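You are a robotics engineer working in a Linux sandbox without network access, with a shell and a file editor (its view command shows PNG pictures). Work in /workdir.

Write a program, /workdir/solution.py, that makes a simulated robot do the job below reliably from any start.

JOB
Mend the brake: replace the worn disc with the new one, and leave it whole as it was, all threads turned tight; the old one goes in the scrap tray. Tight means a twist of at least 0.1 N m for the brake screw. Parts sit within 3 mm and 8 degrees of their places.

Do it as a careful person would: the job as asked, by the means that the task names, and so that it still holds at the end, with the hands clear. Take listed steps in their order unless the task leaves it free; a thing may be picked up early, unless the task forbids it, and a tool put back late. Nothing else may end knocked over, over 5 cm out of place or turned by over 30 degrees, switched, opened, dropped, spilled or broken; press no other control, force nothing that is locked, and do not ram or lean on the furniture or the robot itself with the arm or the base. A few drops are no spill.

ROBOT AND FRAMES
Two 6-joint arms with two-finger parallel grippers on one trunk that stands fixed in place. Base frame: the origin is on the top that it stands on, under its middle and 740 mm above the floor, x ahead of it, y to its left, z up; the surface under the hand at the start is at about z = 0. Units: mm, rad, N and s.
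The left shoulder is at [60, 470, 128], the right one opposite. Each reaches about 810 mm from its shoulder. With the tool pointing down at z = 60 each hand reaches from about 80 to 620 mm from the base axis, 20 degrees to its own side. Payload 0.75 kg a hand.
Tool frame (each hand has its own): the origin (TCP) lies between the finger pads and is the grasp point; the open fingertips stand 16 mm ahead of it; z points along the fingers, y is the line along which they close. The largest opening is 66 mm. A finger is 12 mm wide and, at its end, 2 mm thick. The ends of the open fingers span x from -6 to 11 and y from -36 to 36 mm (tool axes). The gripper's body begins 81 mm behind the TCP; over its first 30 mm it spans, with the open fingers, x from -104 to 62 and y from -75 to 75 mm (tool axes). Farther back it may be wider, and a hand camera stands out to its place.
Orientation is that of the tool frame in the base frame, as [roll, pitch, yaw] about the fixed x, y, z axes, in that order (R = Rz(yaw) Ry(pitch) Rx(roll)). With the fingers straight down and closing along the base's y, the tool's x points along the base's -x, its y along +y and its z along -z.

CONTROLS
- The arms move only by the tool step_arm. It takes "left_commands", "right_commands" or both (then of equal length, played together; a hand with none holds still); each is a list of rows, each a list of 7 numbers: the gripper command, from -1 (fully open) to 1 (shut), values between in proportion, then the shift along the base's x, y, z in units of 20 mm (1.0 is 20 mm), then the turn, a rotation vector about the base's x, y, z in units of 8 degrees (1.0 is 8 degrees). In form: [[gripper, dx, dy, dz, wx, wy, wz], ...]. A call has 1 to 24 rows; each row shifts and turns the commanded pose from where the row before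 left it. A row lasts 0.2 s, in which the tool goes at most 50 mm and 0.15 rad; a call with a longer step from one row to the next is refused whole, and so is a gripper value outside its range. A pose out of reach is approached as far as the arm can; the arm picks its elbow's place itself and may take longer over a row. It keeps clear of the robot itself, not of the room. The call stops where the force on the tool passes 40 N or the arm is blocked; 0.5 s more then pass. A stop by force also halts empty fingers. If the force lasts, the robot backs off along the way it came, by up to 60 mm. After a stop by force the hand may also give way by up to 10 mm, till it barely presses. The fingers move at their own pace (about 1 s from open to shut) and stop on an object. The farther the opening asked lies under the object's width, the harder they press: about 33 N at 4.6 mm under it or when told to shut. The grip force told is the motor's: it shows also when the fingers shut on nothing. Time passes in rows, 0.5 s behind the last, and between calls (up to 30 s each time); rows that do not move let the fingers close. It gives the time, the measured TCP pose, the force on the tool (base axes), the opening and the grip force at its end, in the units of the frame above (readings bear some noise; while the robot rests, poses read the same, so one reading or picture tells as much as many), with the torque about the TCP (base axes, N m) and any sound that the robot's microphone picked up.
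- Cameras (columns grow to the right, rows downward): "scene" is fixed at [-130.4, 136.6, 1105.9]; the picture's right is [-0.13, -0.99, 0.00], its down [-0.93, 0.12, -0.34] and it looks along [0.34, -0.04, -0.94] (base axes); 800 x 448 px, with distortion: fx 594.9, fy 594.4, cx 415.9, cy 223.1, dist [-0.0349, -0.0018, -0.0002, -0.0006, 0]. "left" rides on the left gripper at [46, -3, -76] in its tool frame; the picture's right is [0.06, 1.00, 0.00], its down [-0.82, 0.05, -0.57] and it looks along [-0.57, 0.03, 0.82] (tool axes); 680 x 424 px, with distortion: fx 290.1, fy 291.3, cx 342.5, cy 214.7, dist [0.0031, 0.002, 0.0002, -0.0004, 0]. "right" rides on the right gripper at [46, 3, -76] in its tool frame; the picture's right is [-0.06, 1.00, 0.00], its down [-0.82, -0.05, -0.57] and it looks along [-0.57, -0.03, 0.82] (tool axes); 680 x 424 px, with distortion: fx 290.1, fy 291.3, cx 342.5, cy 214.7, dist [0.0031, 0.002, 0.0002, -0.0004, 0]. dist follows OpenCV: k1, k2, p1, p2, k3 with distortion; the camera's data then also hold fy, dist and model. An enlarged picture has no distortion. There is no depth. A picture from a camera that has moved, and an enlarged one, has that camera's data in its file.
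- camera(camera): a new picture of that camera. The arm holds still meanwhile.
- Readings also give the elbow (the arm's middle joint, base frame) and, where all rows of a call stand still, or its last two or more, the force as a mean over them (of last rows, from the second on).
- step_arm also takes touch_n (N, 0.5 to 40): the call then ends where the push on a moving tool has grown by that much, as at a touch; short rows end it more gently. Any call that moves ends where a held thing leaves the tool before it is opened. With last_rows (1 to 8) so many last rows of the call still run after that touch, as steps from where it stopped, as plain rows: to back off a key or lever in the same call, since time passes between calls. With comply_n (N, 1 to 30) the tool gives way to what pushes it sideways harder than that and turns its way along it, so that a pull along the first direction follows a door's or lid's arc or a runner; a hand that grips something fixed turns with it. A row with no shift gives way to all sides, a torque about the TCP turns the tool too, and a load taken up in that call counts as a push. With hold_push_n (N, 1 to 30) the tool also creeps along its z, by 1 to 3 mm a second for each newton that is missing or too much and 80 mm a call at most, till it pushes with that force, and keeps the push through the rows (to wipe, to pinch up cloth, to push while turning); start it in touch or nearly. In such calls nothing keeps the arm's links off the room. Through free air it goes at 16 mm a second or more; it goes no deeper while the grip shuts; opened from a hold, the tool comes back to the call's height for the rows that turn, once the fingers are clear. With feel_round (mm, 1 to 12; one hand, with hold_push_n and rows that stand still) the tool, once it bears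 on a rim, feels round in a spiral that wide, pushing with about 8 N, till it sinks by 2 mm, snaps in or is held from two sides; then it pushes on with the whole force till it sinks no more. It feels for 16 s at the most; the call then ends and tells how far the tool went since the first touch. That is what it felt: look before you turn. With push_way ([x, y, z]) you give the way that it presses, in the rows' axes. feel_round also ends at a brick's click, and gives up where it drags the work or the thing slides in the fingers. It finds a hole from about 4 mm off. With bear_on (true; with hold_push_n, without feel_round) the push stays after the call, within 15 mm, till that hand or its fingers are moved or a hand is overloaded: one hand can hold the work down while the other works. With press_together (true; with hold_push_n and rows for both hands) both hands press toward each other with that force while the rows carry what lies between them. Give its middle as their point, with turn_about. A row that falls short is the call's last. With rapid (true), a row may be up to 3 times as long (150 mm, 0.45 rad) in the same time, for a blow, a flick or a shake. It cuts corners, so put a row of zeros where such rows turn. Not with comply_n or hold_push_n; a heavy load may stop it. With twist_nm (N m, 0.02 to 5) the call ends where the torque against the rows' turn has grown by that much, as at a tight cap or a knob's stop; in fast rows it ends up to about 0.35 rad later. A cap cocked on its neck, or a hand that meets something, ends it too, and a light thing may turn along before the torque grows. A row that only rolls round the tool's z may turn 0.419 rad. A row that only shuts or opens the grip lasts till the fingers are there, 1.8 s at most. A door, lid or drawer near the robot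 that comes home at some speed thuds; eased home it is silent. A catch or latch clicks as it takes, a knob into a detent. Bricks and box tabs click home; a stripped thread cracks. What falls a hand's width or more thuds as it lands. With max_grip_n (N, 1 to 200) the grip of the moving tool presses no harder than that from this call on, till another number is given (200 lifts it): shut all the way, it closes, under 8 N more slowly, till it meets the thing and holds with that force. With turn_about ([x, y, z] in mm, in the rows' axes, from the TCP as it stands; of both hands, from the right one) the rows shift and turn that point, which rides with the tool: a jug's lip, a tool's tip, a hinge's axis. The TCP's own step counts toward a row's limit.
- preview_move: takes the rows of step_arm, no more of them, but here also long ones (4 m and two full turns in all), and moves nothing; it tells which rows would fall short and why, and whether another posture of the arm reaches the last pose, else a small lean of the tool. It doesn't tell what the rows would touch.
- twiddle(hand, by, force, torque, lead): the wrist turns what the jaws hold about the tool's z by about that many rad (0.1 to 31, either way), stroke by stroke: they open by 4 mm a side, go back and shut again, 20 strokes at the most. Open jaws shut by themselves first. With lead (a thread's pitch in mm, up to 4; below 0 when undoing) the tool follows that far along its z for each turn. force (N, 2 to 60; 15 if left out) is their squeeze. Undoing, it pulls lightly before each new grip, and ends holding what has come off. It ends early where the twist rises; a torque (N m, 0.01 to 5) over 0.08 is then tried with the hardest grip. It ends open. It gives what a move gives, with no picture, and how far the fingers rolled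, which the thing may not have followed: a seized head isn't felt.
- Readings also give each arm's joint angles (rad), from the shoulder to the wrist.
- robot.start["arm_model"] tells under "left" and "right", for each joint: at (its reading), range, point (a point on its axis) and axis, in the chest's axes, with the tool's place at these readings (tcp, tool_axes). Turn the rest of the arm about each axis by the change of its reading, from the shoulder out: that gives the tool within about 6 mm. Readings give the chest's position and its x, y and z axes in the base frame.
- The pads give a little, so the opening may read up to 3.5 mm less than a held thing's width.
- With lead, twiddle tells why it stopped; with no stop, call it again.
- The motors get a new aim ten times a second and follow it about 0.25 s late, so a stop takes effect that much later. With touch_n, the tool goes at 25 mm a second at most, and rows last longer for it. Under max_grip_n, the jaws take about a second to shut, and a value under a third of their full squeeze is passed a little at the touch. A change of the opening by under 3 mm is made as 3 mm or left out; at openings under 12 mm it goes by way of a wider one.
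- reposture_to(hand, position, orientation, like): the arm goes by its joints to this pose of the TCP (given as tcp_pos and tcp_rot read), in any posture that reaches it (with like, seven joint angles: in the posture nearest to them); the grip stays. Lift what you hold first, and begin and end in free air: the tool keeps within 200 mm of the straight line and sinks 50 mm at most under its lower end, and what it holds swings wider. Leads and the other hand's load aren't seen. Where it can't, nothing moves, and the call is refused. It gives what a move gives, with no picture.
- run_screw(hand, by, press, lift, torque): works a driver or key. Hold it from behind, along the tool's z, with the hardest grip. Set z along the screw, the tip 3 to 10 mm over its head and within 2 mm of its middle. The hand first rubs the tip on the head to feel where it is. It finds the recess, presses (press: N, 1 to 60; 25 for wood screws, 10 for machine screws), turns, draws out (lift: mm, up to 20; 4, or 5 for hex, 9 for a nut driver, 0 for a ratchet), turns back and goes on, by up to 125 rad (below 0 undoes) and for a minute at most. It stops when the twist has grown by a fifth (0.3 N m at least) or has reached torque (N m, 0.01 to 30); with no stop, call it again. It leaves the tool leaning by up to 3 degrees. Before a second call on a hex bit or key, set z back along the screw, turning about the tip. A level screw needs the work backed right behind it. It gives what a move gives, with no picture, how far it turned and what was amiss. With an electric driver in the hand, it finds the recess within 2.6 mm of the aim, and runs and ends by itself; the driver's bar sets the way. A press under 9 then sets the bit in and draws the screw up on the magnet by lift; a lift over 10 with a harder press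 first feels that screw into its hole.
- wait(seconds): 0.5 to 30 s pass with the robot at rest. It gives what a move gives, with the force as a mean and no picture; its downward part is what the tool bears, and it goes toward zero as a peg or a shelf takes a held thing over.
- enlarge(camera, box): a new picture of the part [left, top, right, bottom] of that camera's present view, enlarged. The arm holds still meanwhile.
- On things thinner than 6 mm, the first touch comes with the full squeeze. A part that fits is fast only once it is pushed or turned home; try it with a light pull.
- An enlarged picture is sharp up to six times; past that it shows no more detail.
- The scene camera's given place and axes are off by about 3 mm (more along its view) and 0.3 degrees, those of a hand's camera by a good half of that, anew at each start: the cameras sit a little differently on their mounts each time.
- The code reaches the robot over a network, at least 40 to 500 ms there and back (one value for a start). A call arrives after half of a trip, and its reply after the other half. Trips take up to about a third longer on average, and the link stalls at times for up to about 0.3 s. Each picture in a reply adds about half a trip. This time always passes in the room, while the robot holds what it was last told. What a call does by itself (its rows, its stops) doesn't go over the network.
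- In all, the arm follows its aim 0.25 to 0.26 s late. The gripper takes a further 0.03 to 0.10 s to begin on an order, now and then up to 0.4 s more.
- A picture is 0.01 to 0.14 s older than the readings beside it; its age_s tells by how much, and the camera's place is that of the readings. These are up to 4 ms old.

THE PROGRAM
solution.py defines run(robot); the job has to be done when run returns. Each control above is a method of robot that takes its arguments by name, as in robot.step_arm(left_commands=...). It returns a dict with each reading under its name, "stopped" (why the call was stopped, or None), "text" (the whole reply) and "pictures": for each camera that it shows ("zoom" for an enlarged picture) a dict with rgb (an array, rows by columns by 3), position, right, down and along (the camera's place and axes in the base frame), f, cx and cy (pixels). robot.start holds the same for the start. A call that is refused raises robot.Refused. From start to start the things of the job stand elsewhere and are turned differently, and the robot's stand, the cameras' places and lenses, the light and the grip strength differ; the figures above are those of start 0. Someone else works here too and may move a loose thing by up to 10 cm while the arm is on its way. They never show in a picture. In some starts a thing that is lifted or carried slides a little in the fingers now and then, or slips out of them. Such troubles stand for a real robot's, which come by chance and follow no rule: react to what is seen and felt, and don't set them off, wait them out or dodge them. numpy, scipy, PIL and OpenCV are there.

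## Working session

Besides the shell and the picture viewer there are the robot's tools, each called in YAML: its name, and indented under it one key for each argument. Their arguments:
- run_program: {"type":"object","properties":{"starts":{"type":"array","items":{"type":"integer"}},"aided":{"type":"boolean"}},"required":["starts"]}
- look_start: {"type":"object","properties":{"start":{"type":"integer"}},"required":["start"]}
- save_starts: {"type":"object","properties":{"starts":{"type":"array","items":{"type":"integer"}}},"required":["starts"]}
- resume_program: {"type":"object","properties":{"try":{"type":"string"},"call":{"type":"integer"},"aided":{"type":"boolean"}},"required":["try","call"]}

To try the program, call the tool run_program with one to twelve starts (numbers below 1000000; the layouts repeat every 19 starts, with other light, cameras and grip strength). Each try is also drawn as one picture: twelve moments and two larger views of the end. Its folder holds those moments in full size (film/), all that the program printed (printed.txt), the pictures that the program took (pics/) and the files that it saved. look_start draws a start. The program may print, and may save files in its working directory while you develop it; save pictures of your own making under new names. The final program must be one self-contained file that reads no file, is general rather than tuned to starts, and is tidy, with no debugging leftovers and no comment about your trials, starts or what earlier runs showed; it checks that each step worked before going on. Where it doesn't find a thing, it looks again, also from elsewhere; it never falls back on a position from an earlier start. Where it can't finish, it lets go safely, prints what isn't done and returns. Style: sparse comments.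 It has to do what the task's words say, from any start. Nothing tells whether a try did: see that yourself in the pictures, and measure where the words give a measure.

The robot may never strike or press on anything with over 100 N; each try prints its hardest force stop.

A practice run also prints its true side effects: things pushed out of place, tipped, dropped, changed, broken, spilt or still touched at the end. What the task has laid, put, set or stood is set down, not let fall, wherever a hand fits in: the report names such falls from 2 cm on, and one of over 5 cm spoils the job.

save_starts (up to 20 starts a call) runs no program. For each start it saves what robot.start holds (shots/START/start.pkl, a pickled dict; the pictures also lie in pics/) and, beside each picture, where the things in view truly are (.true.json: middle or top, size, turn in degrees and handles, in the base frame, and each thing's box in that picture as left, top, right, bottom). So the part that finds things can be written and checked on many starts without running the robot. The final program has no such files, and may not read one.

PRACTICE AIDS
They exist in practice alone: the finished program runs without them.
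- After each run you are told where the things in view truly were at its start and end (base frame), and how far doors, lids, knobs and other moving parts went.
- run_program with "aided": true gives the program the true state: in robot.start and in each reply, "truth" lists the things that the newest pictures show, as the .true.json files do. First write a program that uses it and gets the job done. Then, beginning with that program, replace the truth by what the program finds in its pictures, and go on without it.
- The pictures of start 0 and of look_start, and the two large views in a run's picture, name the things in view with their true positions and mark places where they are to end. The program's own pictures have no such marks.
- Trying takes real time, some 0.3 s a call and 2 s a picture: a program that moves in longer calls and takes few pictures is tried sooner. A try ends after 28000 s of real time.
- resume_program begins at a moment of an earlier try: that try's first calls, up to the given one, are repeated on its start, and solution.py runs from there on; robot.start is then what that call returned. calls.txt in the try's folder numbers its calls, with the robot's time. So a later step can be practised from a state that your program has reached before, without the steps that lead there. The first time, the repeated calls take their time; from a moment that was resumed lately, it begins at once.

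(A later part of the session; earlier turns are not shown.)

```bash
cd /workdir; cat dev/models.py dev/bench.py
```

```text
# ---------------------------------------------------------------- things

PITCH = 34.0  # from the shaft to each screw
HEAD_TOP, THREAD = 103.0, 4.0
FRAME = [slab("base", 60, 50, 0, 14, 1), slab("body", 30, 30, 14, 66, 2, 0), slab("top", 46, 31, 66, 76, 1),
         Rim("face", oblong(59, 49, 14.05)), Rim("face", oblong(45, 30, 76.05))]
PLATE = [Solid("plate", [lozenge(84), lozenge(92)])]
BORES = [Rim("bore", circle(r, 92.05, x)) for x, r in ((0, 4.8), (PITCH, 6), (-PITCH, 6))]
HOUSING = [Solid("flange", [lozenge(92), lozenge(98.5), lozenge(99, .5)]), drum("boss", 19, 99, 112, bevel=1),
           Rim("face", circle(18, 112.05)), Rim("hole", circle(5.45, 112.05)), *(drum("head", 5.3, 99, 105, x, 1, 0.0) for x in (PITCH, -PITCH))]
COVER = PLATE + HOUSING
HEAD = [drum("head", 5.3, 99, 103, bevel=1.1), Rim("top", circle(4.2, 103.05))]
STUDS = [drum("shaft", 4, 84, 104, bevel=0.8), Rim("end", circle(3.2, 104.05)),
         *(drum("post", 5.5, 76, 92, x, 0.8) for x in (PITCH, -PITCH)), *(Rim("top", circle(r, 92.05, x)) for x in (PITCH, -PITCH) for r in (3.9, 4.65))]
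HUB = [Solid("hub", [oblong(7, 7, 76), oblong(7, 7, 83.2), oblong(6.2, 6.2, 84)], 0), Rim("top", oblong(6.2, 6.2, 84.05))]
LINING = [drum("disc", 23, 76, 84), Rim("core", circle(14, 84.05))]
WHOLE = FRAME + LINING + COVER
DISC = [drum("disc", 23, -4, 4), Rim("core", circle(14, 4.05)), Rim("hole", oblong(7.4, 7.4, 4.05))]
TRAY = [Solid("tray", [rounded(65, 54.6, 7.8, z) for z in (0, 26.4)]),
        Rim("brim", rounded(65, 54.6, 7.8, 26.45)), Rim("inside", rounded(62.7, 52.3, 5.7, 26.45))]


def squarish(r, z, power=2.7):
    points = circle(1, 0, n=40)
    return points * r / (np.abs(points) ** power).sum(1, keepdims=True) ** (1 / power) + z * UP


# The driver's frame: the origin at its tip, z toward its handle, x up as it lies.
DRIVER = [Solid("shaft", [circle(r, z, n=24) for z, r in ((0, 0.7), (3, 2.5), (6, 3), (103, 3))]),
          Solid("collar", [squarish(r, z) for z, r in ((101.8, 7), (104, 10.6), (107, 12), (111, 12.1), (117, 11.1))]),
          Solid("waist", [squarish(10.9, z) for z in (112, 130)], 0),
          Solid("grip", [squarish(r, z) for z, r in ((126.1, 11.8), (136, 13.5), (146, 14.75), (156, 15), (187, 15.1),
                                                     (195, 14.6), (199, 13.3), (202, 8.2), (203.6, 4))]),
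          Rim("band", squarish(11.9, 126)), Rim("band", squarish(15.2, 186.8))]


def driver_guesses(view):
    """Poses in which the handle's blue collar, dark grip and blue end all fall on their colours."""
    blue, dark = colour_mask(view, "blue"), colour_mask(view, "dark")
    marks = [(z, blue) for z in (108, 114, 120, 191, 195, 199)] + [(z, dark & ~blue) for z in range(134, 184, 8)]
    for patch in patches(view, "blue", 30, 80, 2200):
        for at in (114, 195):
            poses = [flat(*patch[:2, 3], 24, yaw) @ pose((at, 0, 0), np.c_[UP, (0, 1, 0), (-1, 0, 0)])
                     for yaw in np.radians(np.arange(0, 360, 3))]
            uv = view.pixels(np.vstack([apply(T, [(6, 0, z) for z, _ in marks]) for T in poses]))
            hits = [mask[round(v), round(u)] if seen else 0.4
                    for (u, v), seen, (_, mask) in zip(uv, view.inside(uv), marks * len(poses))]
            score = np.reshape(hits, (len(poses), -1)).mean(1)
            best = np.argmax(sum(np.roll(score, k) for k in range(-4, 5)))
            if score[best] > 0.6:
                yield poses[best]


class Thing:
    """Something to be found and handled; T is its pose as last seen."""

    def __init__(self, name, body, pivot, heights, spread, turns, guesses, least=0.6, narrowest=0.0, weight=0.0):
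        self.name, self.body, self.pivot, self.heights, self.spread = name, body, np.array(pivot, float), heights, spread
        self.turns, self.least, self.narrowest, self.weight = turns, least, narrowest, weight
        self.guesses = guesses or self.around
        points = np.vstack([piece.points for piece in body])
        low, high = points.min(0), points.max(0)
        self.corners = np.array([np.where([k & 1, k & 2, k & 4], high, low) for k in range(8)])
        self.T, self.seated = None, False

    @property
    def middle(self):
        return apply(self.T, self.pivot)

    def off(self, T, point):
        return np.linalg.norm(apply(T, self.pivot) - point)

    def differs(self, T, by, degrees):
        return self.off(T, self.middle) > by or abs(wrap(heading(T) - heading(self.T))) > np.radians(degrees)

    def around(self, view):
        return [pose((x, y, 0)) @ self.T for x in range(-90, 91, 30) for y in range(-90, 91, 30)]

    def settled(self, T, eye):
        """T shifted along the line of sight to a height at which the thing can lie."""
        at = apply(T, self.pivot)
        return pose((at - eye) * (np.clip(at[2], *self.heights) - at[2]) / (at[2] - eye[2])) @ T

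    def fit(self, view, guesses, reach, others=(), turns=(0,), doubt=1.0, least=None):
        """The thing's pose near one of the guesses, or None where the picture doesn't bear it out."""
        T, share, count = best_fit(locate(view, self.body, [spun(guess, self.pivot, turn) for turn in np.radians(turns)],
                                          np.multiply(self.spread, doubt), others, reach, self.pivot) for guess in guesses)
        log("  fit", self.name, "%.2f %d" % (share, count), apply(T, self.pivot), apply(T, self.pivot) - apply(guesses[0], self.pivot), np.degrees(rotvec(inv(guesses[0]) @ T)))  # DEV
        return T if share > (least or self.least) and count > 20 else None


class Part(Thing):
    """A flat part, gripped across its middle. In its own frame, its underside is at foot and the fingertips go to level.
    Its last snug mm onto the motor are a close fit."""

    def __init__(self, name, body, foot, level, span, snug, weight, ways, tilts, sides, turns, guesses):
        super().__init__(name, body, (0, 0, foot + 4), (4, 15), (8, 8, 6, 6, 6, 6), turns, guesses, 0.6, span - 10, weight)
        self.foot, self.span, self.snug = foot, span, snug
        self.length, self.radius = self.corners[-1, :2]
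        self.grips = []
        for toward, awkward in ways:
            for tilt in tilts:
                H = leaning(level * UP, np.radians(toward), np.radians(tilt), 5.2 - abs(tilt) / 12)
                for side in sides:
                    axis = pose(level * UP) @ flat(0, 0, 0, np.radians(toward))
                    swung = axis @ pose(R=rot((np.radians(side), 0, 0))) @ inv(axis) @ H
                    self.grips.append((awkward + (tilt / 28) ** 2 - min(tilt, 0) / 30 + (side / 5) ** 2, raised(swung, 0.25 * abs(side))))
        self.grips.sort(key=lambda grip: grip[0])


def by_colour(kind, z, least, most, up=0.0):
    return lambda view: (raised(T, up) for T in patches(view, kind, z, least, most))


def block(T, top, a=0.0, b=0.0, r=0.0, x=0.0, y=0.0):
    """A rounded box that stands on the table, for keeping clear of things."""
    return (*apply(T, (x, y, 0))[:2], heading(T), a, b, r, top)


def gaps(points, blocks):
    """Distance of points (..., 3) from the nearest block."""
    x, y, yaw, a, b, r, top = np.array(blocks).T
    dx, dy = points[..., :1] - x, points[..., 1:2] - y
    u, v = np.abs(dx * np.cos(yaw) + dy * np.sin(yaw)) - a, np.abs(dy * np.cos(yaw) - dx * np.sin(yaw)) - b
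    side = np.hypot(np.maximum(u, 0), np.maximum(v, 0)) + np.minimum(np.maximum(u, v), 0) - r
    over = points[..., 2:] - top
    return (np.hypot(np.maximum(side, 0), np.maximum(over, 0)) + np.minimum(np.maximum(side, over), 0)).min(-1)


# ---------------------------------------------------------------- finding things

WORKSPACE = 460.0  # the things of the job lie within this distance of the trunk
LOOKOUTS = [(270, 230, 0), (270, 40, 0), (220, 330, 90), (140, 330, 150), (250, 150, -60)]  # x, outward, camera's azimuth
STEADY = (0.15, 0.15, 0.02, 0.03, 0.03, 0.08)  # what is left of the motor's spread after a short move


class Bench:
    """The arms, the cameras and what is known of the things on the table."""

    def __init__(self, robot):
        self.robot = robot
        self.arms = [Arm(robot, side) for side in ("left", "right")]
        self.scene = Camera(robot, "scene")
        self.motor = Thing("motor", WHOLE, (0, 0, 90), (90, 90), (8, 8, 8, 3, 3, 4), range(0, 180, 7), self.motor_guesses, 0.6)
        self.driver = Thing("driver", DRIVER, (0, 0, 150), (15, 25), (8, 8, 8, 4, 4, 6), (0, -3, 3, -6, 6, -10, 10),
                            driver_guesses, 0.45, 12, 1.0)
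        self.tray = Thing("tray", TRAY, (0, 0, 25), (25, 25), (8, 8, 6, 2, 2, 6), range(0, 180, 7),
                          by_colour("red", 18, 4000, 30000), 0.5)
        self.worn, self.new = (Part(name, DISC, -4, -2.5, 46, 8, 0.7, [(a, 0) for a in range(0, 360, 10)], range(-68, 37, 4), [0],
                                    range(0, 90, 10), by_colour(colour, 12, 450, 3000, 10))
                               for name, colour in (("worn disc", "dark"), ("new disc", "orange")))
        self.cover, self.housing, self.plate = (
            Part(name, body, foot, *measures, [(a + b, (a / wide) ** 2) for a in range(-wide, wide + 1, 7) for b in (0, 180)],
                 range(0, 37, 4), [0, -4, 4], range(0, 180, 7), colour and by_colour(colour, 25, 900, 7000, -foot))
            for name, body, colour, foot, *measures, wide in (("cover", COVER, "green", 84, 85.5, 50, 8, 4.5, 28),
                                                              ("housing", HOUSING, "green", 92, 102.5, 38, 5, 2.8, 42),
                                                              ("plate", PLATE + BORES, None, 84, 85.5, 50, 8, 1.7, 28)))
        self.layers = [self.cover]  # the housing goes along on the plate, unless they come apart
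        self.worn.seated = self.cover.seated = self.housing.seated = self.plate.seated = True
        self.rack = None  # where the driver belongs, while it is away
        self.refuge = None  # where the part in the hand can be set down

    def motor_guesses(self, view):
        return patches(view, "green", 103, 900, 7000) if self.housing.seated else self.motor.around(view)

    def spot(self, thing, camera, view):
        """Look closer at whatever may be the thing in a wide view."""
        last = np.array([150.0, 0, 0]) if thing.T is None else thing.middle
        taken = self.new.middle if thing is self.worn else 0
        guesses = sorted((T for T in thing.guesses(view) if thing.off(T, 0) < WORKSPACE and thing.off(T, taken) > 35),
                         key=lambda T: thing.off(T, last))
        for _ in range(6):
            if not guesses:
                break
            place = apply(guesses[0], thing.pivot)
            here = [T for T in guesses if thing.off(T, place) < 40]
            guesses = [T for T in guesses if thing.off(T, place) >= 40]
            close = camera.picture(np.vstack([apply(T, thing.corners) for T in here]), 1.3)
            T = thing.fit(close, [T for T in thing.guesses(close) if thing.off(T, place) < 40] or here, 16, turns=thing.turns)
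            if T is not None:
                if thing is not self.driver and thing.T is not None and T[:3, 0] @ thing.T[:3, 0] < 0:
                    T = rolled(T, np.pi)
                thing.T = thing.settled(T, close.T[:3, 3])
                return True
        return False

    def lookouts(self):
        yield self.scene
        for x, out, azimuth in LOOKOUTS:
            for arm in self.arms:
                side = np.sign(arm.rest[1, 3])
                T = hand_pose((x, side * out, 250), side * np.radians(azimuth))
                if not arm.load and arm.reach(T) is not None:
                    self.go(arm, T, 200)
                    yield arm

    def find(self, *things):
        """Search with the fixed camera first, then with the hands' cameras from several places."""
        for camera in self.lookouts():
            view = camera.picture()
            things = [thing for thing in things if not self.spot(thing, camera, view)]
            if not things:
                return
        raise Failed("not found: " + ", ".join(thing.name for thing in things))

    def other(self, arm):
        return self.arms[arm is self.arms[0]]

    def holder(self, thing):
        return next((arm for arm in self.arms if arm.load is thing), None)

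    def park(self, *arms):
        for arm in arms:
            if np.linalg.norm(arm.tip - tip_of(arm.rest)) > 40:
                arm.travel(arm.rest)

    def go(self, arm, T, level=135.0):
        """Travel with the other arm out of the way."""
        self.park(self.other(arm))
        arm.travel(T, level)

    def align(self, arm, view, reach, others=()):
        """Correct an arm's readings by how its camera sees the motor."""
        M = self.motor.T
        for reach, doubt, least in [(reach, 1, None), (45, 1, None)] if reach else [(0, STEADY, 0.75), (0, 0.35, None), (25, 1, None)]:
            T = self.motor.fit(view, [M], reach, others, (0, -4, 4, -8, 8) if reach else (0,), doubt, least)
            if T is not None and arm.trusted and self.motor.differs(T, 20, 6):
                self.motor.T = flat(*apply(T, self.motor.pivot)[:2], 0, heading(T))
                raise Failed("the motor has moved")
            if T is not None:
                arm.correct(M @ inv(T) @ arm.true)
                view.T = arm.eye
                return view
        raise Failed("the motor is not where it was")

    def sight(self, arm, reach, others=()):
        marks = apply(self.motor.T, np.vstack([oblong(60, 50, 14), oblong(46, 31, 100)]))
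        return self.align(arm, arm.picture(marks, 1.05 + reach / 60), reach, others)

    def overlook(self, arm, roll):
        self.go(arm, arm.stance(self.motor.middle + 22 * UP, np.array([-25, 0, 100]), np.clip(roll, -2.7, 2.7), 0.05))

    def find_motor(self):
        """Find the motor; if it stands somewhere new, let both hands see it there."""
        before = self.motor.T
        self.find(self.motor)
        if before is not None and not self.motor.differs(before, 8, 5):
            self.motor.T = before
            return False
        self.motor.T = flat(*self.motor.middle[:2], 0, heading(self.motor.T))
        for arm in self.arms:
            arm.trusted = False
            for roll in (0.0, 1.2, -1.2) * (arm.load is None):
                self.overlook(arm, roll)
                with suppress(Failed):
                    self.sight(arm, 25)
                    break
        self.park(*self.arms)
        return True

    def survey(self):
        for arm in self.arms:
            arm.reposture(arm.reach(arm.rest))
        if all(self.find_motor() for _ in range(4)):
            raise Failed("the motor keeps moving")
        self.find(self.driver, self.new, self.tray)
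```

```bash
cd /workdir; cat dev/screws.py
```

```text
# ---------------------------------------------------------------- the driver

ACROSS, ALONG = 119.0, 114.5  # where the two grips lie on the handle
NARROW = 26.5  # an opening that just clears it


def crosswise(depth, back=0.0, side=0.0):
    """A hand across the driver's waist, its fingertips depth past the axis, in the driver's frame."""
    R = rot((0, -back, 0)) @ np.c_[UP, (0, 1, 0), (-1, 0, 0)]
    return flat(0, 0, 0, side) @ pose((-depth, 0, ACROSS) - R @ (PAD, 0, TIP), R)


def gape(side):
    return 35 - 5 * np.sin(abs(side))


def room_beside(side, opening=NARROW):
    """The depth to which the lower finger of a leaning hand clears the board and its rails."""
    sin, cos, outer = np.sin(abs(side)), np.cos(side), opening / 2 + 1.65
    board = (14.5 - outer * sin) / cos
    rail = 11 * cos - 20.5 * sin + (20.5 * cos + 11 * sin - outer) / 0.45
    return min(10.0, min(board, rail) - sin)


def lengthwise(turn):
    """A hand that holds the driver from behind, its fingertips against the collar."""
    return flat(0, 0, 0, turn) @ pose((-PAD, 0, ALONG + TIP), np.diag([1.0, -1.0, -1.0]))


def from_behind(arm):
    return arm.hold[2, 2] < -0.7


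def askew(arm):
    """Whether a driver held from behind has worked its way toward the pads' edge, or tilted."""
    return abs(apply(arm.hold, ALONG * UP)[0] - PAD) > 6 or lean(arm.hold) > 9


def swayed(D, widest):
    return [spun(D, (0, 0, 150), turn) for turn in np.radians(sorted(range(-widest, widest + 1, 3), key=abs))]


class Passing(Bench):
    """One hand picks the driver up across its waist; the other takes it over from behind, to turn it."""

    def see_driver(self, arm, D, reach=0, slide=0, holder=None, views=None):
        """The driver's pose near D. Its bands look alike from behind, so fits start all along it."""
        views, pivot, fits = views or [arm.picture()], self.driver.pivot, []
        fingers = [Solid("finger", [apply(inv(holder.hold), f.points)], 0) for f in finger_bulk(holder.width)] if holder else []
        for reach, widest, rolls in ((reach, 9 * (reach > 15), [0]), (reach + 8, 9, [0, -22, 22, 45]), (reach + 20, 18, [0, 45])):
            near = locate(views[0], DRIVER + fingers, swayed(D, widest), self.driver.spread, (), reach, pivot)[0] if reach else D
            fits += [fit_pose(views, DRIVER, rolled(backed(near, z), roll), (3, 3, 4, 2, 2, 6), [(near, fingers)], (12, 6, 3, 2), pivot)
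                     for z in np.arange(-slide, slide + 1, 3) for roll in np.radians(rolls)]
            T, share, count = best_fit(fits)
            if share > 0.8:
                break
        log("  driver %.2f %d" % (share, count), len(fits), apply(inv(arm.true) @ T, [(0, 0, 0), (0, 0, ALONG)]).ravel(), "roll %.0f" % np.degrees(heading(inv(D) @ T)), "w", arm.width, arm.reply["clock"])  # DEV
        if share < 0.55 or count < 20:
            raise Failed("the driver is not where it should be")
        if holder:
            holder.hold = rolled(holder.hold, heading(inv(D) @ T))
        return T

    def check_hold(self, arm, slide=0, views=None):
        """See how the driver sits in the hand. From behind, the opening tells best how far it stands out."""
        views = views or [arm.picture()]
        D = self.see_driver(arm, arm.true @ arm.hold, 0, slide, None, views)
        if from_behind(arm):
            out = (inv(arm.true) @ D)[2, 3] - ALONG - TIP
            D = backed(D, np.clip(out, -0.5, 1 + 1.2 * max(0, arm.width - 22.4)) - out)
            D = fit_pose(views, DRIVER, D, (3, 3, 0.03, 2, 2, 1), (), (10, 5, 3, 2), self.driver.pivot)[0]
            log("    held", apply(inv(arm.true) @ D, [(0, 0, 0), (0, 0, ALONG)]).ravel(), "roll %.0f" % np.degrees(wrap(heading(inv(arm.true) @ D), np.pi / 2)))  # DEV
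        arm.hold = inv(arm.true) @ D
        return D

    def grip_driver(self, arm, D, H, opening, holder=None, deeper=0.0):
        """Close a hand across the driver from 70 mm off, looking on the way. Narrowed, it may go deeper first."""
        up = D[:3, 0]
        D = holder.true @ holder.hold if holder else D
        for back, reach, within in ((30, 25, 2.0), (5, 8, 1.0), (0, None, 1.0)):
            D = D if reach is None else self.see_driver(arm, D, reach, 0, holder)
            T = facing(D, up) @ H
            arm.opening = opening
            if back:
                arm.move(backed(T, back + 2), 20)
            arm.settle(backed(T, back), within, 1.5 * within, 2.5, 6 if back else 3)
        log("  gripping", *arm.miss(T), arm.force)  # DEV
        if np.linalg.norm(arm.miss(T)[0]) > 5 + deeper / 2:
            raise Failed("the driver was missed")
        if deeper > 1.5:
            arm.grip(NARROW)
            arm.follow([backed(T, -deeper)])
            log("  deeper", *arm.miss(backed(T, -deeper)), arm.force, arm.width, "q1 %.3f" % arm.q[0])  # DEV
        if opening > 42:
            holder.limit_grip(6)
        arm.grip(0)
        if opening > 42:
            holder.limit_grip(200)
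        if not 19 < arm.width < (27.5 if holder else 31):
            raise Failed("the driver was missed")
        arm.load, arm.hold = self.driver, inv(arm.true) @ D
        return facing(D, up)

    def approach(self, arms, D, spare):
        """The best arm for picking the driver up, and its lean backward and sideways."""
        def cost(choice):
            arm, back, side = choice
            far = np.linalg.norm(arm.rest[:3, 3] - D[:3, 3]) / 1000 - bool(self.rack and self.rack[0] is arm)
            return far + abs(side) + 1.5 * back + max(0, 4.5 - room_beside(side)) / 5

        for arm, back, side in sorted(product(arms, np.radians(range(0, 31, 5)), np.radians(range(-60, 61))), key=cost):
            if all(arm.reach(backed(D @ crosswise(room_beside(side), back, side), by), spare) is not None for by in (0, 60)):
                return arm, back, side
        raise Failed("the driver is out of reach")

    def pick_driver(self):
        D = facing(self.driver.T, UP)
        arm, back, side = self.approach(self.arms, D, 0.0)
        arm.opening, arm.focus = OPEN, FINGERTIPS
        self.go(arm, backed(D @ crosswise(0, back, side), 60))
        D = facing(self.see_driver(arm, D, 25), UP)
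        arm, back, side = self.approach([arm], D, 0.022)
        depth = room_beside(side, gape(side))
        log("pick", arm.side, np.degrees([back, side]), gape(side), depth, room_beside(side))  # DEV
        D = self.grip_driver(arm, D, crosswise(depth, back, side), gape(side), None, room_beside(side) - depth)
        self.rack = self.rack or (arm, D, back, side, (arm.offset, arm.shift))
        arm.move(raised(arm.true, 40), 15)
        self.check_hold(arm)
        return arm

    def meeting(self, giver):
        """Where the driver is passed, with its x toward one arm and its handle toward the other; and that other's grip."""
        side = np.sign(giver.rest[1, 3])
        x, z = unit(np.array([[0, side, 1.0], [0, -side, 1.0]]))
        P = pose(np.array([235, 0, 260]) - 140 * z, np.c_[x, np.cross(z, x), z])
        return P, max((lengthwise(turn) for turn in (np.pi / 2, -np.pi / 2)), key=lambda K: (P @ K)[0, 0])

    def pass_on(self, giver):
        taker = self.other(giver)
        P, K = self.meeting(giver)
        self.go(giver, P @ inv(facing(giver.hold, -UP)))
        D, toward, views = self.check_hold(giver), -giver.true[:3, 2], []
        taker.opening, taker.focus = 50, FINGERTIPS
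        taker.travel(facing(D, toward) @ K @ pose((22, 0, -130)), 250)
        for back, reach, within in ((85, 25, 2.0), (30, 8, 1.2), (3, 0, 1.0), (0, 0, 0.7), (-1, 0, 0.7), (-2, 0, 0.7)):
            views = [taker.picture()] + views[:1] * (back < 30)
            D = self.see_driver(taker, D, reach, 9, giver, views)
            T = backed(facing(D, toward) @ K, back)
            if back > 0:
                taker.move(backed(T, 3), 20)
            taker.settle(T, within, 1.5 * within, 1.5 * within, 6)
            taker.opening = 42
            if back <= 0 and np.linalg.norm(taker.miss(T)[0]) < 3:
                log("  taking", *taker.miss(T), "roll %.0f" % np.degrees(wrap(heading(inv(taker.true) @ D), np.pi / 2)))  # DEV
                if 19 < taker.grip(0) < 26.5 - back:
                    break
                taker.grip(42)
        else:
            raise Failed("the driver was not taken over")
        taker.load, taker.hold, giver.load = self.driver, inv(taker.true) @ D, None
        giver.grip(48)
        giver.move(backed(giver.true, 55), 20)
        giver.travel(giver.rest, 200)
        self.check_hold(taker, 6)
        return taker

    def pass_back(self, holder):
        """A driver that has worked toward the pads' edge is pushed back between them by the closing fingers."""
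        arm = self.other(holder)
        _, _, back, side, _ = self.rack
        (P, K), H = self.meeting(arm), crosswise(room_beside(side), back)
        holder.focus = FINGERTIPS
        self.go(holder, P @ K)
        D = facing(self.check_hold(holder), (holder.true @ inv(K))[:3, 0])
        off = apply(inv(D) @ holder.true, (PAD, 0, TIP))[1]
        H = pose((0, off / 2, 0)) @ H
        arm.opening, arm.focus = 48 + abs(off), FINGERTIPS
        arm.travel(backed(D @ H, 70), 220)
        self.grip_driver(arm, D, H, 38 + abs(off), holder)
        holder.load = None
        holder.grip(44)
        holder.move(backed(holder.true, 115), 25)
        holder.travel(holder.rest, 250)
        self.check_hold(arm)
        return arm

    def fetch_driver(self):
        """Gives the arm that holds the driver ready for turning."""
        arm = self.holder(self.driver) or self.pick_driver()
        if from_behind(arm) and askew(arm):
            arm = self.pass_back(arm)
        return arm if from_behind(arm) else self.pass_on(arm)

    def return_driver(self):
        if not self.rack:
            return
        arm = self.holder(self.driver) or self.pick_driver()
        arm = self.pass_back(arm) if from_behind(arm) else arm
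        picker, D, back, side, errors = self.rack
        T = D @ inv(facing(arm.hold, inv(crosswise(0, back, side))[:3, 0]))
        if arm is picker:
            arm.offset, arm.shift = errors
        self.go(arm, raised(T, 25))
        arm.settle(raised(T, 12), 1.5, 3, 1.5, 6)
        arm.follow([raised(T, z) for z in (8, 4, 0, -3)])
        log("  laid", *arm.miss(T), arm.force)  # DEV
        arm.load, self.driver.T = None, D
        arm.grip(gape(side))
        arm.move(backed(arm.true, 45), 15)
        self.driver.T = self.see_driver(arm, D, 10)
        if self.driver.off(D, self.driver.middle) > 25:
            raise Failed("the driver did not stay in its place")
        self.rack = None
        self.park(arm)


# ---------------------------------------------------------------- the screws

ROLL = 2.9  # the wrist's travel either way in a stroke
IN, OUT = 1, -1
PRESS = 15.0
TIGHT = 0.28  # N m at the wrist: what the job asks, the wrist's own friction and a margin
GUARD = 0.35  # N m that end a fast stroke
GAIN, FULL = 0.75, 0.93  # how far a stroke moves a screw: as a rule, and at the most


class Screw:
    """How far a screw stands over its seat: as reckoned, at the least and at the most."""

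    def __init__(self, end):
        self.end, self.misses = end, 0
        self.place(0, 0, 0)

    def place(self, rise, least, most):
        self.rise, self.least, self.most = np.clip([rise, least, most], 0, THREAD)
        self.home = None  # the way in which it has been turned to the end

    def turned(self, way, gain):
        self.place(self.rise - way * gain, self.least - FULL * (way == IN), self.most + FULL * (way == OUT))

    def finish(self, way):
        self.place(*[THREAD * (way == OUT)] * 3)
        self.home = way


class Screwing(Passing):
    def head(self, screw):
        return apply(self.motor.T, (screw.end * PITCH, 0, HEAD_TOP + screw.rise))

    def watch_tip(self, arm, reach, slide=0):
        """See the driver in the hand and the motor behind it."""
        marks = np.vstack([apply(self.motor.T, oblong(55, 45, 76)), apply(arm.true @ arm.hold, (0, 0, 30))])
        close = arm.picture(marks, 1.1 + reach / 60)
        D = self.check_hold(arm, slide, [close, arm.picture()] if slide else [close])
        arm.focus = arm.hold[:3, 3]
        self.align(arm, close, reach, [(D, DRIVER)])

    def tip_from(self, arm, point):
        return apply(arm.true, arm.focus) - point

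    def set_on(self, head, roll):
        """Bring the bit over a screw's head, with the wrist at a roll."""
        for _ in range(2):
            arm = self.fetch_driver()
            arm.focus = arm.hold[:3, 3]
            if np.linalg.norm(self.tip_from(arm, head)) < 22:
                arm.wind(roll)
            else:
                self.go(arm, arm.stance(head + 26 * UP, arm.focus, roll), 122)
                self.watch_tip(arm, 25, 3)
                arm.move(arm.stance(head + 10 * UP, arm.focus, roll))
            self.watch_tip(arm, 0)
            if not askew(arm):
                break
        height = np.clip(self.tip_from(arm, head)[2], 5.5, 8)
        arm.settle(arm.stance(head + height * UP, arm.focus, arm.roll), 0.9, 2.5, 2.0, 6)
        return arm

    def stroke(self, screw, start, way, gain, turn):
        """Lower the bit by the shoulder alone, bring the wrist's axis over it, press, turn and draw out.

        Gives what turn gives, or None where the bit was off the screw."""
        head = self.head(screw)
        arm = self.set_on(head, start)
        log("hover tip", self.tip_from(arm, head), "lean %.1f" % lean(arm.true), arm.reply["clock"], "screw", screw.end, np.array([screw.least, screw.rise, screw.most]), true_screw(head))  # DEV
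        J, free, height = arm.leverage[:3], arm.q + arm.bias, self.tip_from(arm, head)[2]
        lift, push = np.eye(6)[1] / J[2, 1], J.T @ arm.true[:3, 2] / STIFFNESS
        shift = np.r_[np.linalg.solve(J[:, :3], arm.true[:3, :2] @ arm.focus[:2]), 0, 0, 0]
        touch = free - np.sign(lift) * FRICTION_BAND - (height + 2.5) * lift + 3 * push
        arm.play([arm.command(q) for q in ((free + touch) / 2, touch, touch)])
        log("   touch", self.tip_from(arm, head), arm.force)  # DEV
        (x, y, z), outcome = self.tip_from(arm, head), None
        if np.hypot(x, y) < 3 and -7.5 < z < 4.5:
            firm = touch + np.where(lift, PRESS - np.clip(arm.force[2], 2, 20), PRESS - 5) * push
            arm.play([arm.command(firm + shift + FRICTION_BAND * np.clip(shift / 0.004, -1, 1) * (lift == 0))])
            outcome = turn(arm)
            outcome = outcome if self.tip_from(arm, head)[2] > z - 5 else None
            screw.turned(way, gain * (outcome is not None))
            log("TURNED", way, gain, "tip", self.tip_from(arm, head), "F", arm.force, "tw %.2f" % arm.twist, "roll %.2f" % arm.roll, "w", arm.width, outcome, arm.stopped and arm.stopped[:70], arm.reply["clock"])  # DEV
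        clear = 12 if outcome is None or arm.stopped else max(2.5, self.tip_from(arm, head)[2] + 5)
        slack = arm.spin * np.sign(arm.twist) * (0.06 + min(0.15, abs(arm.twist) / 4))
        up = np.r_[free[:5], arm.q[5] + slack] + np.sign(lift) * FRICTION_BAND + (clear + 2 - height) * lift
        for _ in range(4):
            arm.play([arm.command(up)] * 2)
            if self.tip_from(arm, head)[2] > clear:
                break
            up += 3 * lift
        if arm.astray:
            arm.reposture(np.r_[up[:5], arm.q[5]])
        screw.misses = (screw.misses + 1) * (outcome is None)
        if screw.misses % 6 == 5:
            raise Failed("the bit does not stay on a screw")
        return outcome

    def whirl(self, screw, start, gain, *ways):
        """A fast stroke. False where it met resistance."""
        return self.stroke(screw, start, ways[-1], gain, lambda arm: all(arm.wind(way * ROLL, 0.29, twist_nm=GUARD) for way in ways))

    def snug(self, screw, twist):
        """A stroke in steps. True where the screw holds against a twist."""
        def turn(arm):
            return any(arm.wind(roll) and -arm.twist > twist for roll in np.linspace(-ROLL, ROLL, 20)[1:])

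        return self.stroke(screw, -ROLL, IN, GAIN, turn)

    def measure(self, screw):
        """See from aside how far a screw's head stands over its seat."""
        arm, M, head = self.fetch_driver(), self.motor.T, self.head(screw)
        away, arm.focus = unit((arm.points[0] - head) * (1, 1, 0)), arm.hold[:3, 3]
        self.go(arm, arm.stance(head + 26 * UP + 150 * away, arm.focus, np.sign(arm.roll) * np.pi / 2, 0.05), 122)
        view = self.align(arm, arm.picture(apply(M, oblong(50, 36, 90)), 1.45), 21, [(arm.true @ arm.hold, DRIVER)])
        T, share, count = best_fit(fit_pose([view], HEAD, M @ flat(screw.end * PITCH, 0, z), (0.2, 0.2, 2, 0.3, 0.3, 0.1), [(M, COVER[:3])],
                                            (6, 3, 2), (0, 0, HEAD_TOP)) for z in np.arange(0, 4.6, 0.75))
        log("RISE %.2f" % T[2, 3], "%.2f" % share, count, "reckoned %.2f" % screw.rise, true_screw(head), arm.reply["clock"])  # DEV
        screw.place(T[2, 3], T[2, 3] - 1.2, T[2, 3] + 1.7)
        return screw.rise

    def undo(self, screw):
        """A loose screw catches its thread again as the bit goes in, and comes free only after a good turn inward.
        So every stroke that may begin on a loose screw begins with such a turn."""
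        for _ in range(5):
            while screw.most < THREAD - 0.2:
                self.whirl(screw, ROLL, GAIN, OUT)
            if self.measure(screw) > 1.8:
                strokes = round((THREAD + 0.8 - screw.rise) / 0.5)
                for _ in range(strokes + 5):
                    strokes -= bool(self.whirl(screw, 0.35, 0.5, IN, OUT))
                    if not strokes:
                        return screw.finish(OUT)
        raise Failed("a screw does not come undone")

    def run_in(self, screw, till):
        """Fast strokes, as long as the screw is sure to stand higher than till."""
        while screw.least > till:
            if self.whirl(screw, -ROLL, GAIN, IN) is False:
                break

    def tighten(self, screw):
        for twist in np.linspace(TIGHT, 0.2, 4):
            self.run_in(screw, FULL)
            held = any(self.snug(screw, twist) for _ in range(3))
            if self.measure(screw) < 1.5 and held:
                return screw.finish(IN)
            if screw.rise > 2.2 and held:
                self.undo(screw)
        raise Failed("a screw does not get tight")
```

```bash
cd /workdir; ls runs/066_start72; grep -c . runs/066_start72/calls.txt; grep -H "slipped\|thud" runs/06[2-6]_*/printed.txt runs/06[2-6]_*/log.txt 2>/dev/null | grep -v raise | cut -c1-200 | head -40; cat dev/dbg.py dev/note.py
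```

```text
calls.txt
film
film.png
log.txt
moves.txt
pics
printed.txt
solution.py
step1.pkl
129
runs/065_start43/printed.txt:   !! 427.9 stopped in row 4 (left hand): the held thing left the tool; the commanded pose is now the measured one ['heard: thud']
runs/065_start43/printed.txt:laying the driver down: the new disc slipped out of the hand
runs/065_start45/printed.txt:   !! 673.9 stopped in row 7 (right hand): the held thing left the tool; the commanded pose is now the measured one ['heard: thud']
runs/065_start45/printed.txt:putting the worn disc in the scrap tray: the worn disc slipped out of the hand
runs/065_start48/printed.txt:undoing the screws: the driver slipped out of the hand
runs/065_start52/printed.txt:   !! 958.3 None ['heard: thud, thud']
runs/066_start62/printed.txt:laying the driver down: the new disc slipped out of the hand
runs/066_start62/printed.txt:   !! 456.0 stopped in row 5 (left hand): the held thing left the tool; the commanded pose is now the measured one ['heard: thud']
runs/066_start62/printed.txt:laying the driver down: the new disc slipped out of the hand
runs/066_start62/printed.txt:   !! 730.0 None ['heard: thud']
runs/066_start64/printed.txt:putting the worn disc in the scrap tray: the worn disc slipped out of the hand
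runs/066_start64/printed.txt:putting the worn disc in the scrap tray: the worn disc slipped out of the hand
runs/066_start72/printed.txt:   !! 99.3 stopped in row 5 (right hand): the held thing left the tool; the commanded pose is now the measured one ['heard: thud']
runs/066_start72/printed.txt:undoing the screws: the driver slipped out of the hand
runs/065_start43/log.txt:TROUBLE laying the driver down the new disc slipped out of the hand 427.9
runs/065_start43/log.txt:<run_path>.Failed: the new disc slipped out of the hand
runs/065_start45/log.txt:TROUBLE putting the worn disc in the scrap tray the worn disc slipped out of the hand 673.9
runs/065_start45/log.txt:<run_path>.Failed: the worn disc slipped out of the hand
runs/065_start48/log.txt:TROUBLE undoing the screws the driver slipped out of the hand 49.6
runs/065_start48/log.txt:<run_path>.Failed: the driver slipped out of the hand
runs/066_start62/log.txt:TROUBLE laying the driver down the new disc slipped out of the hand 408.1
runs/066_start62/log.txt:<run_path>.Failed: the new disc slipped out of the hand
runs/066_start62/log.txt:TROUBLE laying the driver down the new disc slipped out of the hand 456.0
runs/066_start62/log.txt:<run_path>.Failed: the new disc slipped out of the hand
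runs/066_start64/log.txt:TROUBLE putting the worn disc in the scrap tray the worn disc slipped out of the hand 564.8
runs/066_start64/log.txt:<run_path>.Failed: the worn disc slipped out of the hand
runs/066_start64/log.txt:TROUBLE putting the worn disc in the scrap tray the worn disc slipped out of the hand 610.4
runs/066_start64/log.txt:<run_path>.Failed: the worn disc slipped out of the hand
runs/066_start72/log.txt:TROUBLE undoing the screws the driver slipped out of the hand 99.3
runs/066_start72/log.txt:<run_path>.Failed: the driver slipped out of the hand


import traceback
STOP = [False]; FIRST = [0]; TWIST = [0]; TWISTS = [0, 0, 2.5, 0, 0, -2.5]
LOGF = open("log.txt", "w")
def log(*a): print(*a, file=LOGF, flush=True)
def true_screw(S):
    s = [t for t in truth(TRUTH[0], "brake screw") if np.linalg.norm(t["centre"][:2] - S[:2]) < 25] if "truth" in TRUTH[0] else []
    return (s[0]["centre"], s[0]["yaw"], s[0].get("tilt")) if s else None
TRUTH = [None]
class Spy:
    def __init__(self, robot): self.r = robot; self.start = robot.start; TRUTH[0] = robot.start; self.Refused = robot.Refused
    @property
    def _n(self): return self.r._n
    def __getattr__(self, k):
        f = getattr(self.r, k)
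        def g(*a, **kw):
            o = f(*a, **kw)
            if o.get("truth"): TRUTH[0] = o
            return o
        return g

SKIP = ("robot", "reply", "lens", "load", "guesses", "body")
def things_of(job): return {k: v for k, v in job.__dict__.items() if isinstance(v, Thing)}
def save(name, job):
    state = {k: v for k, v in job.__dict__.items() if k not in ("robot", "arms", "scene", "steps") and not isinstance(v, Thing)}
    state["layers"] = [p.name for p in job.layers]; state["screws"] = [dict(s.__dict__) for s in job.screws]
    if state["rack"]: state["rack"] = (job.arms.index(state["rack"][0]),) + state["rack"][1:]
    arms = [({k: v for k, v in a.__dict__.items() if k not in SKIP}, [k for k, v in things_of(job).items() if v is a.load]) for a in job.arms]
    start = {k: v for k, v in job.robot.start.items()}
    pickle.dump((state, arms, {k: (v.T, getattr(v, "seated", None)) for k, v in things_of(job).items()}, start), open(name + ".pkl", "wb"))
    print("saved", name, "at", job.robot._n - 1 + BASE[0], "t", max(a.reply["clock"] for a in job.arms))
    log("saved", name, "at", job.robot._n - 1 + BASE[0], "t", max(a.reply["clock"] for a in job.arms))
BASE = [0]
def load(robot, path, call=0):
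    state, arms, things, start = pickle.load(open("/workdir/runs/" + path + ".pkl", "rb")); BASE[0] = call
    now = robot.start; robot = Spy(robot); robot.start = start
    job = Job(robot)
    job.layers[:] = [getattr(job, n) for n in state.pop("layers", ["cover"])]
    for s, d in zip(job.screws, state.pop("screws", [])): s.__dict__.update(d)
    job.__dict__.update(state)
    if job.rack: job.rack = (job.arms[job.rack[0]],) + job.rack[1:]
    for k, T in things.items():
        getattr(job, k).T = T[0] if isinstance(T, tuple) else T
        getattr(job, k).seated = T[1]
    job.seat(job.worn, job.worn.seated)
    for a, (d, held) in zip(job.arms, arms):
        d.pop('bias', 0); a.__dict__.update(d); a.reply = now; a.load = getattr(job, held[0]) if held else None
        if a.side + "_tcp_pos" in now: a.take(now)
    return job


import pickle, json  # DEV
np.set_printoptions(precision=2, suppress=True, linewidth=170)  # DEV
VERBOSE = [0]; LOG = []; MOVES = open("moves.txt", "w")
def note(arm, *a):
    if not a:
        LOG.append(dict(side=arm.side, t=arm.reply["clock"], aim=arm.solve(arm.aim, arm.q), q=arm.q, F=arm.force, M=np.array(arm.reply[arm.side+"_torque"]), J=arm.forward(arm.q, True)[1], tw=arm.twist, text=arm.reply["text"], w=arm.width, tip=arm.tip))
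        d = LOG[-1]; print(d["side"][0], "%.1f" % d["t"], "c-q", (d["aim"] - d["q"]) * 1000, "q", np.round(d["q"] * 1000, 1), "bias", arm.bias * 1000, "F", d["F"], "tip", d["tip"], "w", d["w"], file=MOVES, flush=True)
        extra = [l for l in arm.reply["text"].split("\n") if not l.startswith(("left_", "right_", "clock", "chest", "left joints allow", "right joints allow", "stops so far"))]
        if extra or arm.stopped:
            print("   !!", arm.reply["clock"], arm.stopped, [l for l in extra if arm.stopped is None or arm.stopped not in l])
    elif VERBOSE[0] or a[0] in ("unsettled", "lower"):
        log("      ", *a)
def show(arm, tag=""):
    print(tag, "t", arm.reply["clock"], "tip", arm.tip, "lean %.1f" % lean(arm.true), "F", arm.force, "tw %.2f" % arm.twist, "w", arm.width, arm.reply[arm.side + "_grasp_force"])
def truth(o, name):
    return [t for t in o["truth"] if t["name"] == name and "centre" in t]
```

```bash
cd /workdir; cat dev/mock.py; cat mk.sh lg.sh final.py; cat dev/x27.py
```

```text
"""Kinematic smoke test of solution.py: python mock.py [fault rate] layouts..."""
import sys, pickle, time, os, traceback; os.chdir('/tmp'); sys.path.insert(0,'/workdir'); sys.dont_write_bytecode=True
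import numpy as np
import solution as S
from solution import *
L=pickle.load(open('/workdir/dev/layouts.pkl','rb'))
class Refused(Exception): pass
class Mock:
    Refused=Refused
    def __init__(self,k,rate,seed):
        self.start=pickle.load(open(f'/workdir/shots/{k}/start.pkl','rb')); self._n=0; self.t=0; self.rng=np.random.default_rng(seed); self.rate=rate
        self.kin={s:Arm(self,s) for s in ('left','right')}
        self.st={s:dict(aim=a.read,q=a.q.copy(),c=a.q.copy(),w=66.0,F=np.zeros(3)) for s,a in self.kin.items()}
        self.rise={1:0.0,-1:0.0}; self.job=None; self.notes=[]
    def fault(self,k=1): return self.rng.random()<self.rate*k
    def reply(self,stopped=None,text='clock'):
        self._n+=1; o=dict(clock=round(self.t,1),stopped=stopped,text=text,pictures={})
        for s,a in self.kin.items():
            st=self.st[s]; T=a.forward(st['q'])
            o.update({s+'_tcp_pos':T[:3,3],s+'_tcp_rot':Rotation.from_matrix(T[:3,:3]).as_euler('xyz'),s+'_joint angles':np.insert(st['q'],2,0),s+'_grip_width':st['w'],s+'_ft_force':st['F'],s+'_torque':T[:3,2]*st.get('tw',0),s+'_grasp_force':0})
        return o
    def pic(self,camera):
        p=dict(self.start['pictures'][camera]); p['rgb']=np.full_like(p['rgb'],128); self.t+=.25; o=self.reply(); o['pictures']={camera:p,'zoom':p}; return o
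    def camera(self,camera): return self.pic(camera)
    def enlarge(self,camera,box):
        assert box[2]>box[0] and box[3]>box[1] and min(box)>=0,box
        return self.pic(camera)
    def reposture_to(self,hand,position,orientation,like):
        st=self.st[hand]; st['c']=np.delete(like,2); st['q']=st['c']-DROOP; st['aim']=self.kin[hand].forward(st['c']); self.t+=3; return self.reply()
    def step_arm(self,twist_nm=None,max_grip_n=None,**kw):
        (key,rows),=kw.items(); s=key.split('_')[0]; a,st=self.kin[s],self.st[s]; job=self.job; arm=job.arms[s=='right']
        assert 1<=len(rows)<=24; text='clock'; stopped=None; roll0=st['q'][5]
        for r in rows:
            r=np.array(r); v=np.radians(r[4:]*8); A=st['aim']; assert np.isfinite(r).all() and abs(r[0])<=1
            pure=np.linalg.norm(r[1:4])*20<1 and np.linalg.norm(np.cross(v,A[:3,2]))<0.01
            assert np.linalg.norm(r[1:4])*20<=50 and np.linalg.norm(v)<=(0.419 if pure else 0.15),r
            st['aim']=pose(A[:3,3]+r[1:4]*20,rot(v)@A[:3,:3]); c=a.solve(st['aim'],st['c']); lim=a.limits+(-.008,.008)
            if np.any(c<lim[:,0]) or np.any(c>lim[:,1]) or np.abs(a.forward(c)-st['aim']).max()>.1:
                text='out of reach'; self.notes.append(('reach',s,self.t,np.round(c,2))); c=np.clip(c,*lim.T)
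            st['c']=c; free=c-DROOP-(arm.bias-arm.droop)+self.rng.normal(0,.0015,6)
            st['q']=np.clip(st['q'],free-FRICTION_BAND,free+FRICTION_BAND); self.t+=.2
        T,J=a.forward(st['q'],True); st['F']=np.zeros(3); st['tw']=0; M=job.motor.T; pen=0
        if isinstance(arm.load,Part):
            P=T@arm.hold; low=apply(P,arm.load.foot*UP); near=np.linalg.norm(low[:2]-M[:2,3])<20
            pen=(apply(job.seats(arm.load)[0],arm.load.foot*UP)[2] if near else 4)-low[2]
        elif arm.load and from_behind(arm):
            tip=(T@arm.hold)[:3,3]
            for e in (1,-1):
                h=apply(M,(e*34,0,103+self.rise[e]))
                if np.linalg.norm(tip[:2]-h[:2])<9 and tip[2]<h[2]-3:
                    pen=h[2]-3-tip[2]; turn=(st['q'][5]-roll0)*a.spin
                    if abs(turn)>.2:
                        self.rise[e]=np.clip(self.rise[e]-turn/6.28*.8,0,4)
                        if self.rise[e]==0 and turn>0:
                            st['tw']=-.4
                            if twist_nm: stopped='the torque grew'
        if pen>0: st['q'][1]+=pen/J[2,1]; st['F'][2]=2*pen
        opening=(1-rows[-1][0])*33
        if opening>0: st['w']=opening
        elif not arm.load and (st['w']>30 and st.get('open',1)):
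            st['w']=22.4; tip=tip_of(T)
            if not any(f.name in('grip_driver','pass_on') for f in traceback.extract_stack()):
                st['w']=[f for f,_ in traceback.walk_stack(None) if f.f_code.co_name=='grasp'][0].f_locals['part'].span
            if self.fault(8): st['w']=0
        elif arm.load and self.fault(.15): st['w']=0
        st['open']=opening>0
        if self.fault(.1): stopped='force'
        if stopped: st['aim']=a.forward(st['q'])
        self.t+=.75; return self.reply(stopped,text)
def one(k,rate,seed):
    S.fit_pose=lambda views,body,T,*a,**kw:(T,0.9,100)
    r=Mock(k,rate,seed)
    S.fit_pose=lambda views,body,T,*a,**kw:(T,0.9 if not r.fault() else .3,100)
    S.locate=lambda view,body,guesses,*a,**kw:(guesses[0],0.9 if not r.fault(2) else .3,100)
    g=lambda n,z=0: flat(*L[k][n]['centre'][:2],z,np.radians(L[k][n]['yaw']))
    D=(g('cross screwdriver',24) if 'cross screwdriver' in L[k] else flat(70,-235,24,1.5))@pose((102,0,0),np.c_[UP,(0,1,0),(-1,0,0)])
    D=pickle.load(open('/workdir/dev/drivers.pkl','rb')).get(k,D)
    true=dict(motor=g('joint motor'),tray=g('scrap tray'),driver=D); true['new disc']=g('new disc',L[k]['new disc']['centre'][2])
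    def spot(self,thing,camera,view):
        if r.fault(10): return False
        T=true[thing.name] if thing.T is None else thing.T
        thing.T=thing.settled(T,apply(T,thing.pivot)+1000*UP); return True
    S.Bench.spot=spot
    def rise(self,screw):
        RISE(self,screw); x=r.rise[screw.end]-.2; screw.place(x,x-1.2,x+1.7); return screw.rise
    S.Screwing.measure=rise
    def shows(self):
        SHOWS(self); return not r.fault(30)
    S.Fitting.disc_shows=shows
    def misfit(self,arm,part,G):
        MISFIT(self,arm,part,G); return 2.0 if part is self.cover else 0.3
    S.Fitting.misfit=misfit
    init=S.Job.__init__
    def spy(self,robot): r.job=self; init(self,robot)
    S.Job.__init__=spy; t=time.time()
    try: S.run(r)
    except Exception: traceback.print_exc(limit=-5,file=sys.stdout)
    S.Job.__init__=init
    print('== layout',k,'sim %.0f s, %d calls, cpu %.0f s'%(r.t,r._n,time.time()-t),r.rise,r.notes[:3],flush=True)
RISE,MISFIT,SHOWS=S.Screwing.measure,S.Fitting.misfit,S.Fitting.disc_shows
class P(pickle.Pickler):
    def reducer_override(self,o):
        assert getattr(type(o),'__module__','')!='solution',o
        return NotImplemented
S.pickle=type('x',(),dict(dump=staticmethod(lambda o,f:P(f).dump(o))))
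if os.environ.get('V'): S.log=print
rate=float(sys.argv[1])
for k in sys.argv[2:]: one(int(k)%19,rate,int(k))
#!/bin/sh
# usage: mk.sh "prelude" files...
pre="$1"; shift
cd /workdir/dev; (cat v_core.py arm.py note.py models.py dbg.py; echo "$pre"; cat "$@") > ../solution.py; cd /tmp; python -c "import sys; sys.path.insert(0,'/workdir'); sys.dont_write_bytecode=True; import solution"
#!/bin/sh
# usage: lg.sh run_start from-pattern [lines]
awk -v p="$2" '$0~p{f=1} f' runs/$1/log.txt | grep -v "^  File\|^    [a-z~^].*(\|^ *~*^^\|Traceback\|run_path" | cut -c1-${4:-190} | head -${3:-100}
"""Build the clean program: python final.py [target]"""
import sys,re,ast
src=''.join(open('/workdir/dev/'+f).read() for f in 'v_core.py arm.py models.py bench.py screws.py parts.py job.py'.split())
src=''.join(l for l in src.splitlines(True) if not l.rstrip().endswith('# DEV')).replace('FIRST[0]','0').replace(', twist=0.0','')
src=re.sub(r'\n{4,}','\n\n\n',src)
ast.parse(src)
for w in ('log(','note(','TRUTH','DEV','true_screw','TWIST'): assert w not in src,w
open(sys.argv[1] if sys.argv[1:] else '/workdir/solution.py','w').write(src); print(len(src.splitlines()),'lines')


def run(robot):
    job = load(robot, "053_start9/scrapped2", 316)
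    job.seat(job.worn, False); job.seat(job.cover, False)
    for arm in job.arms:
        arm.reposture(arm.q + DROOP)
    FIRST[0] = 5; STOP[0] = True
    print(job.work())
```

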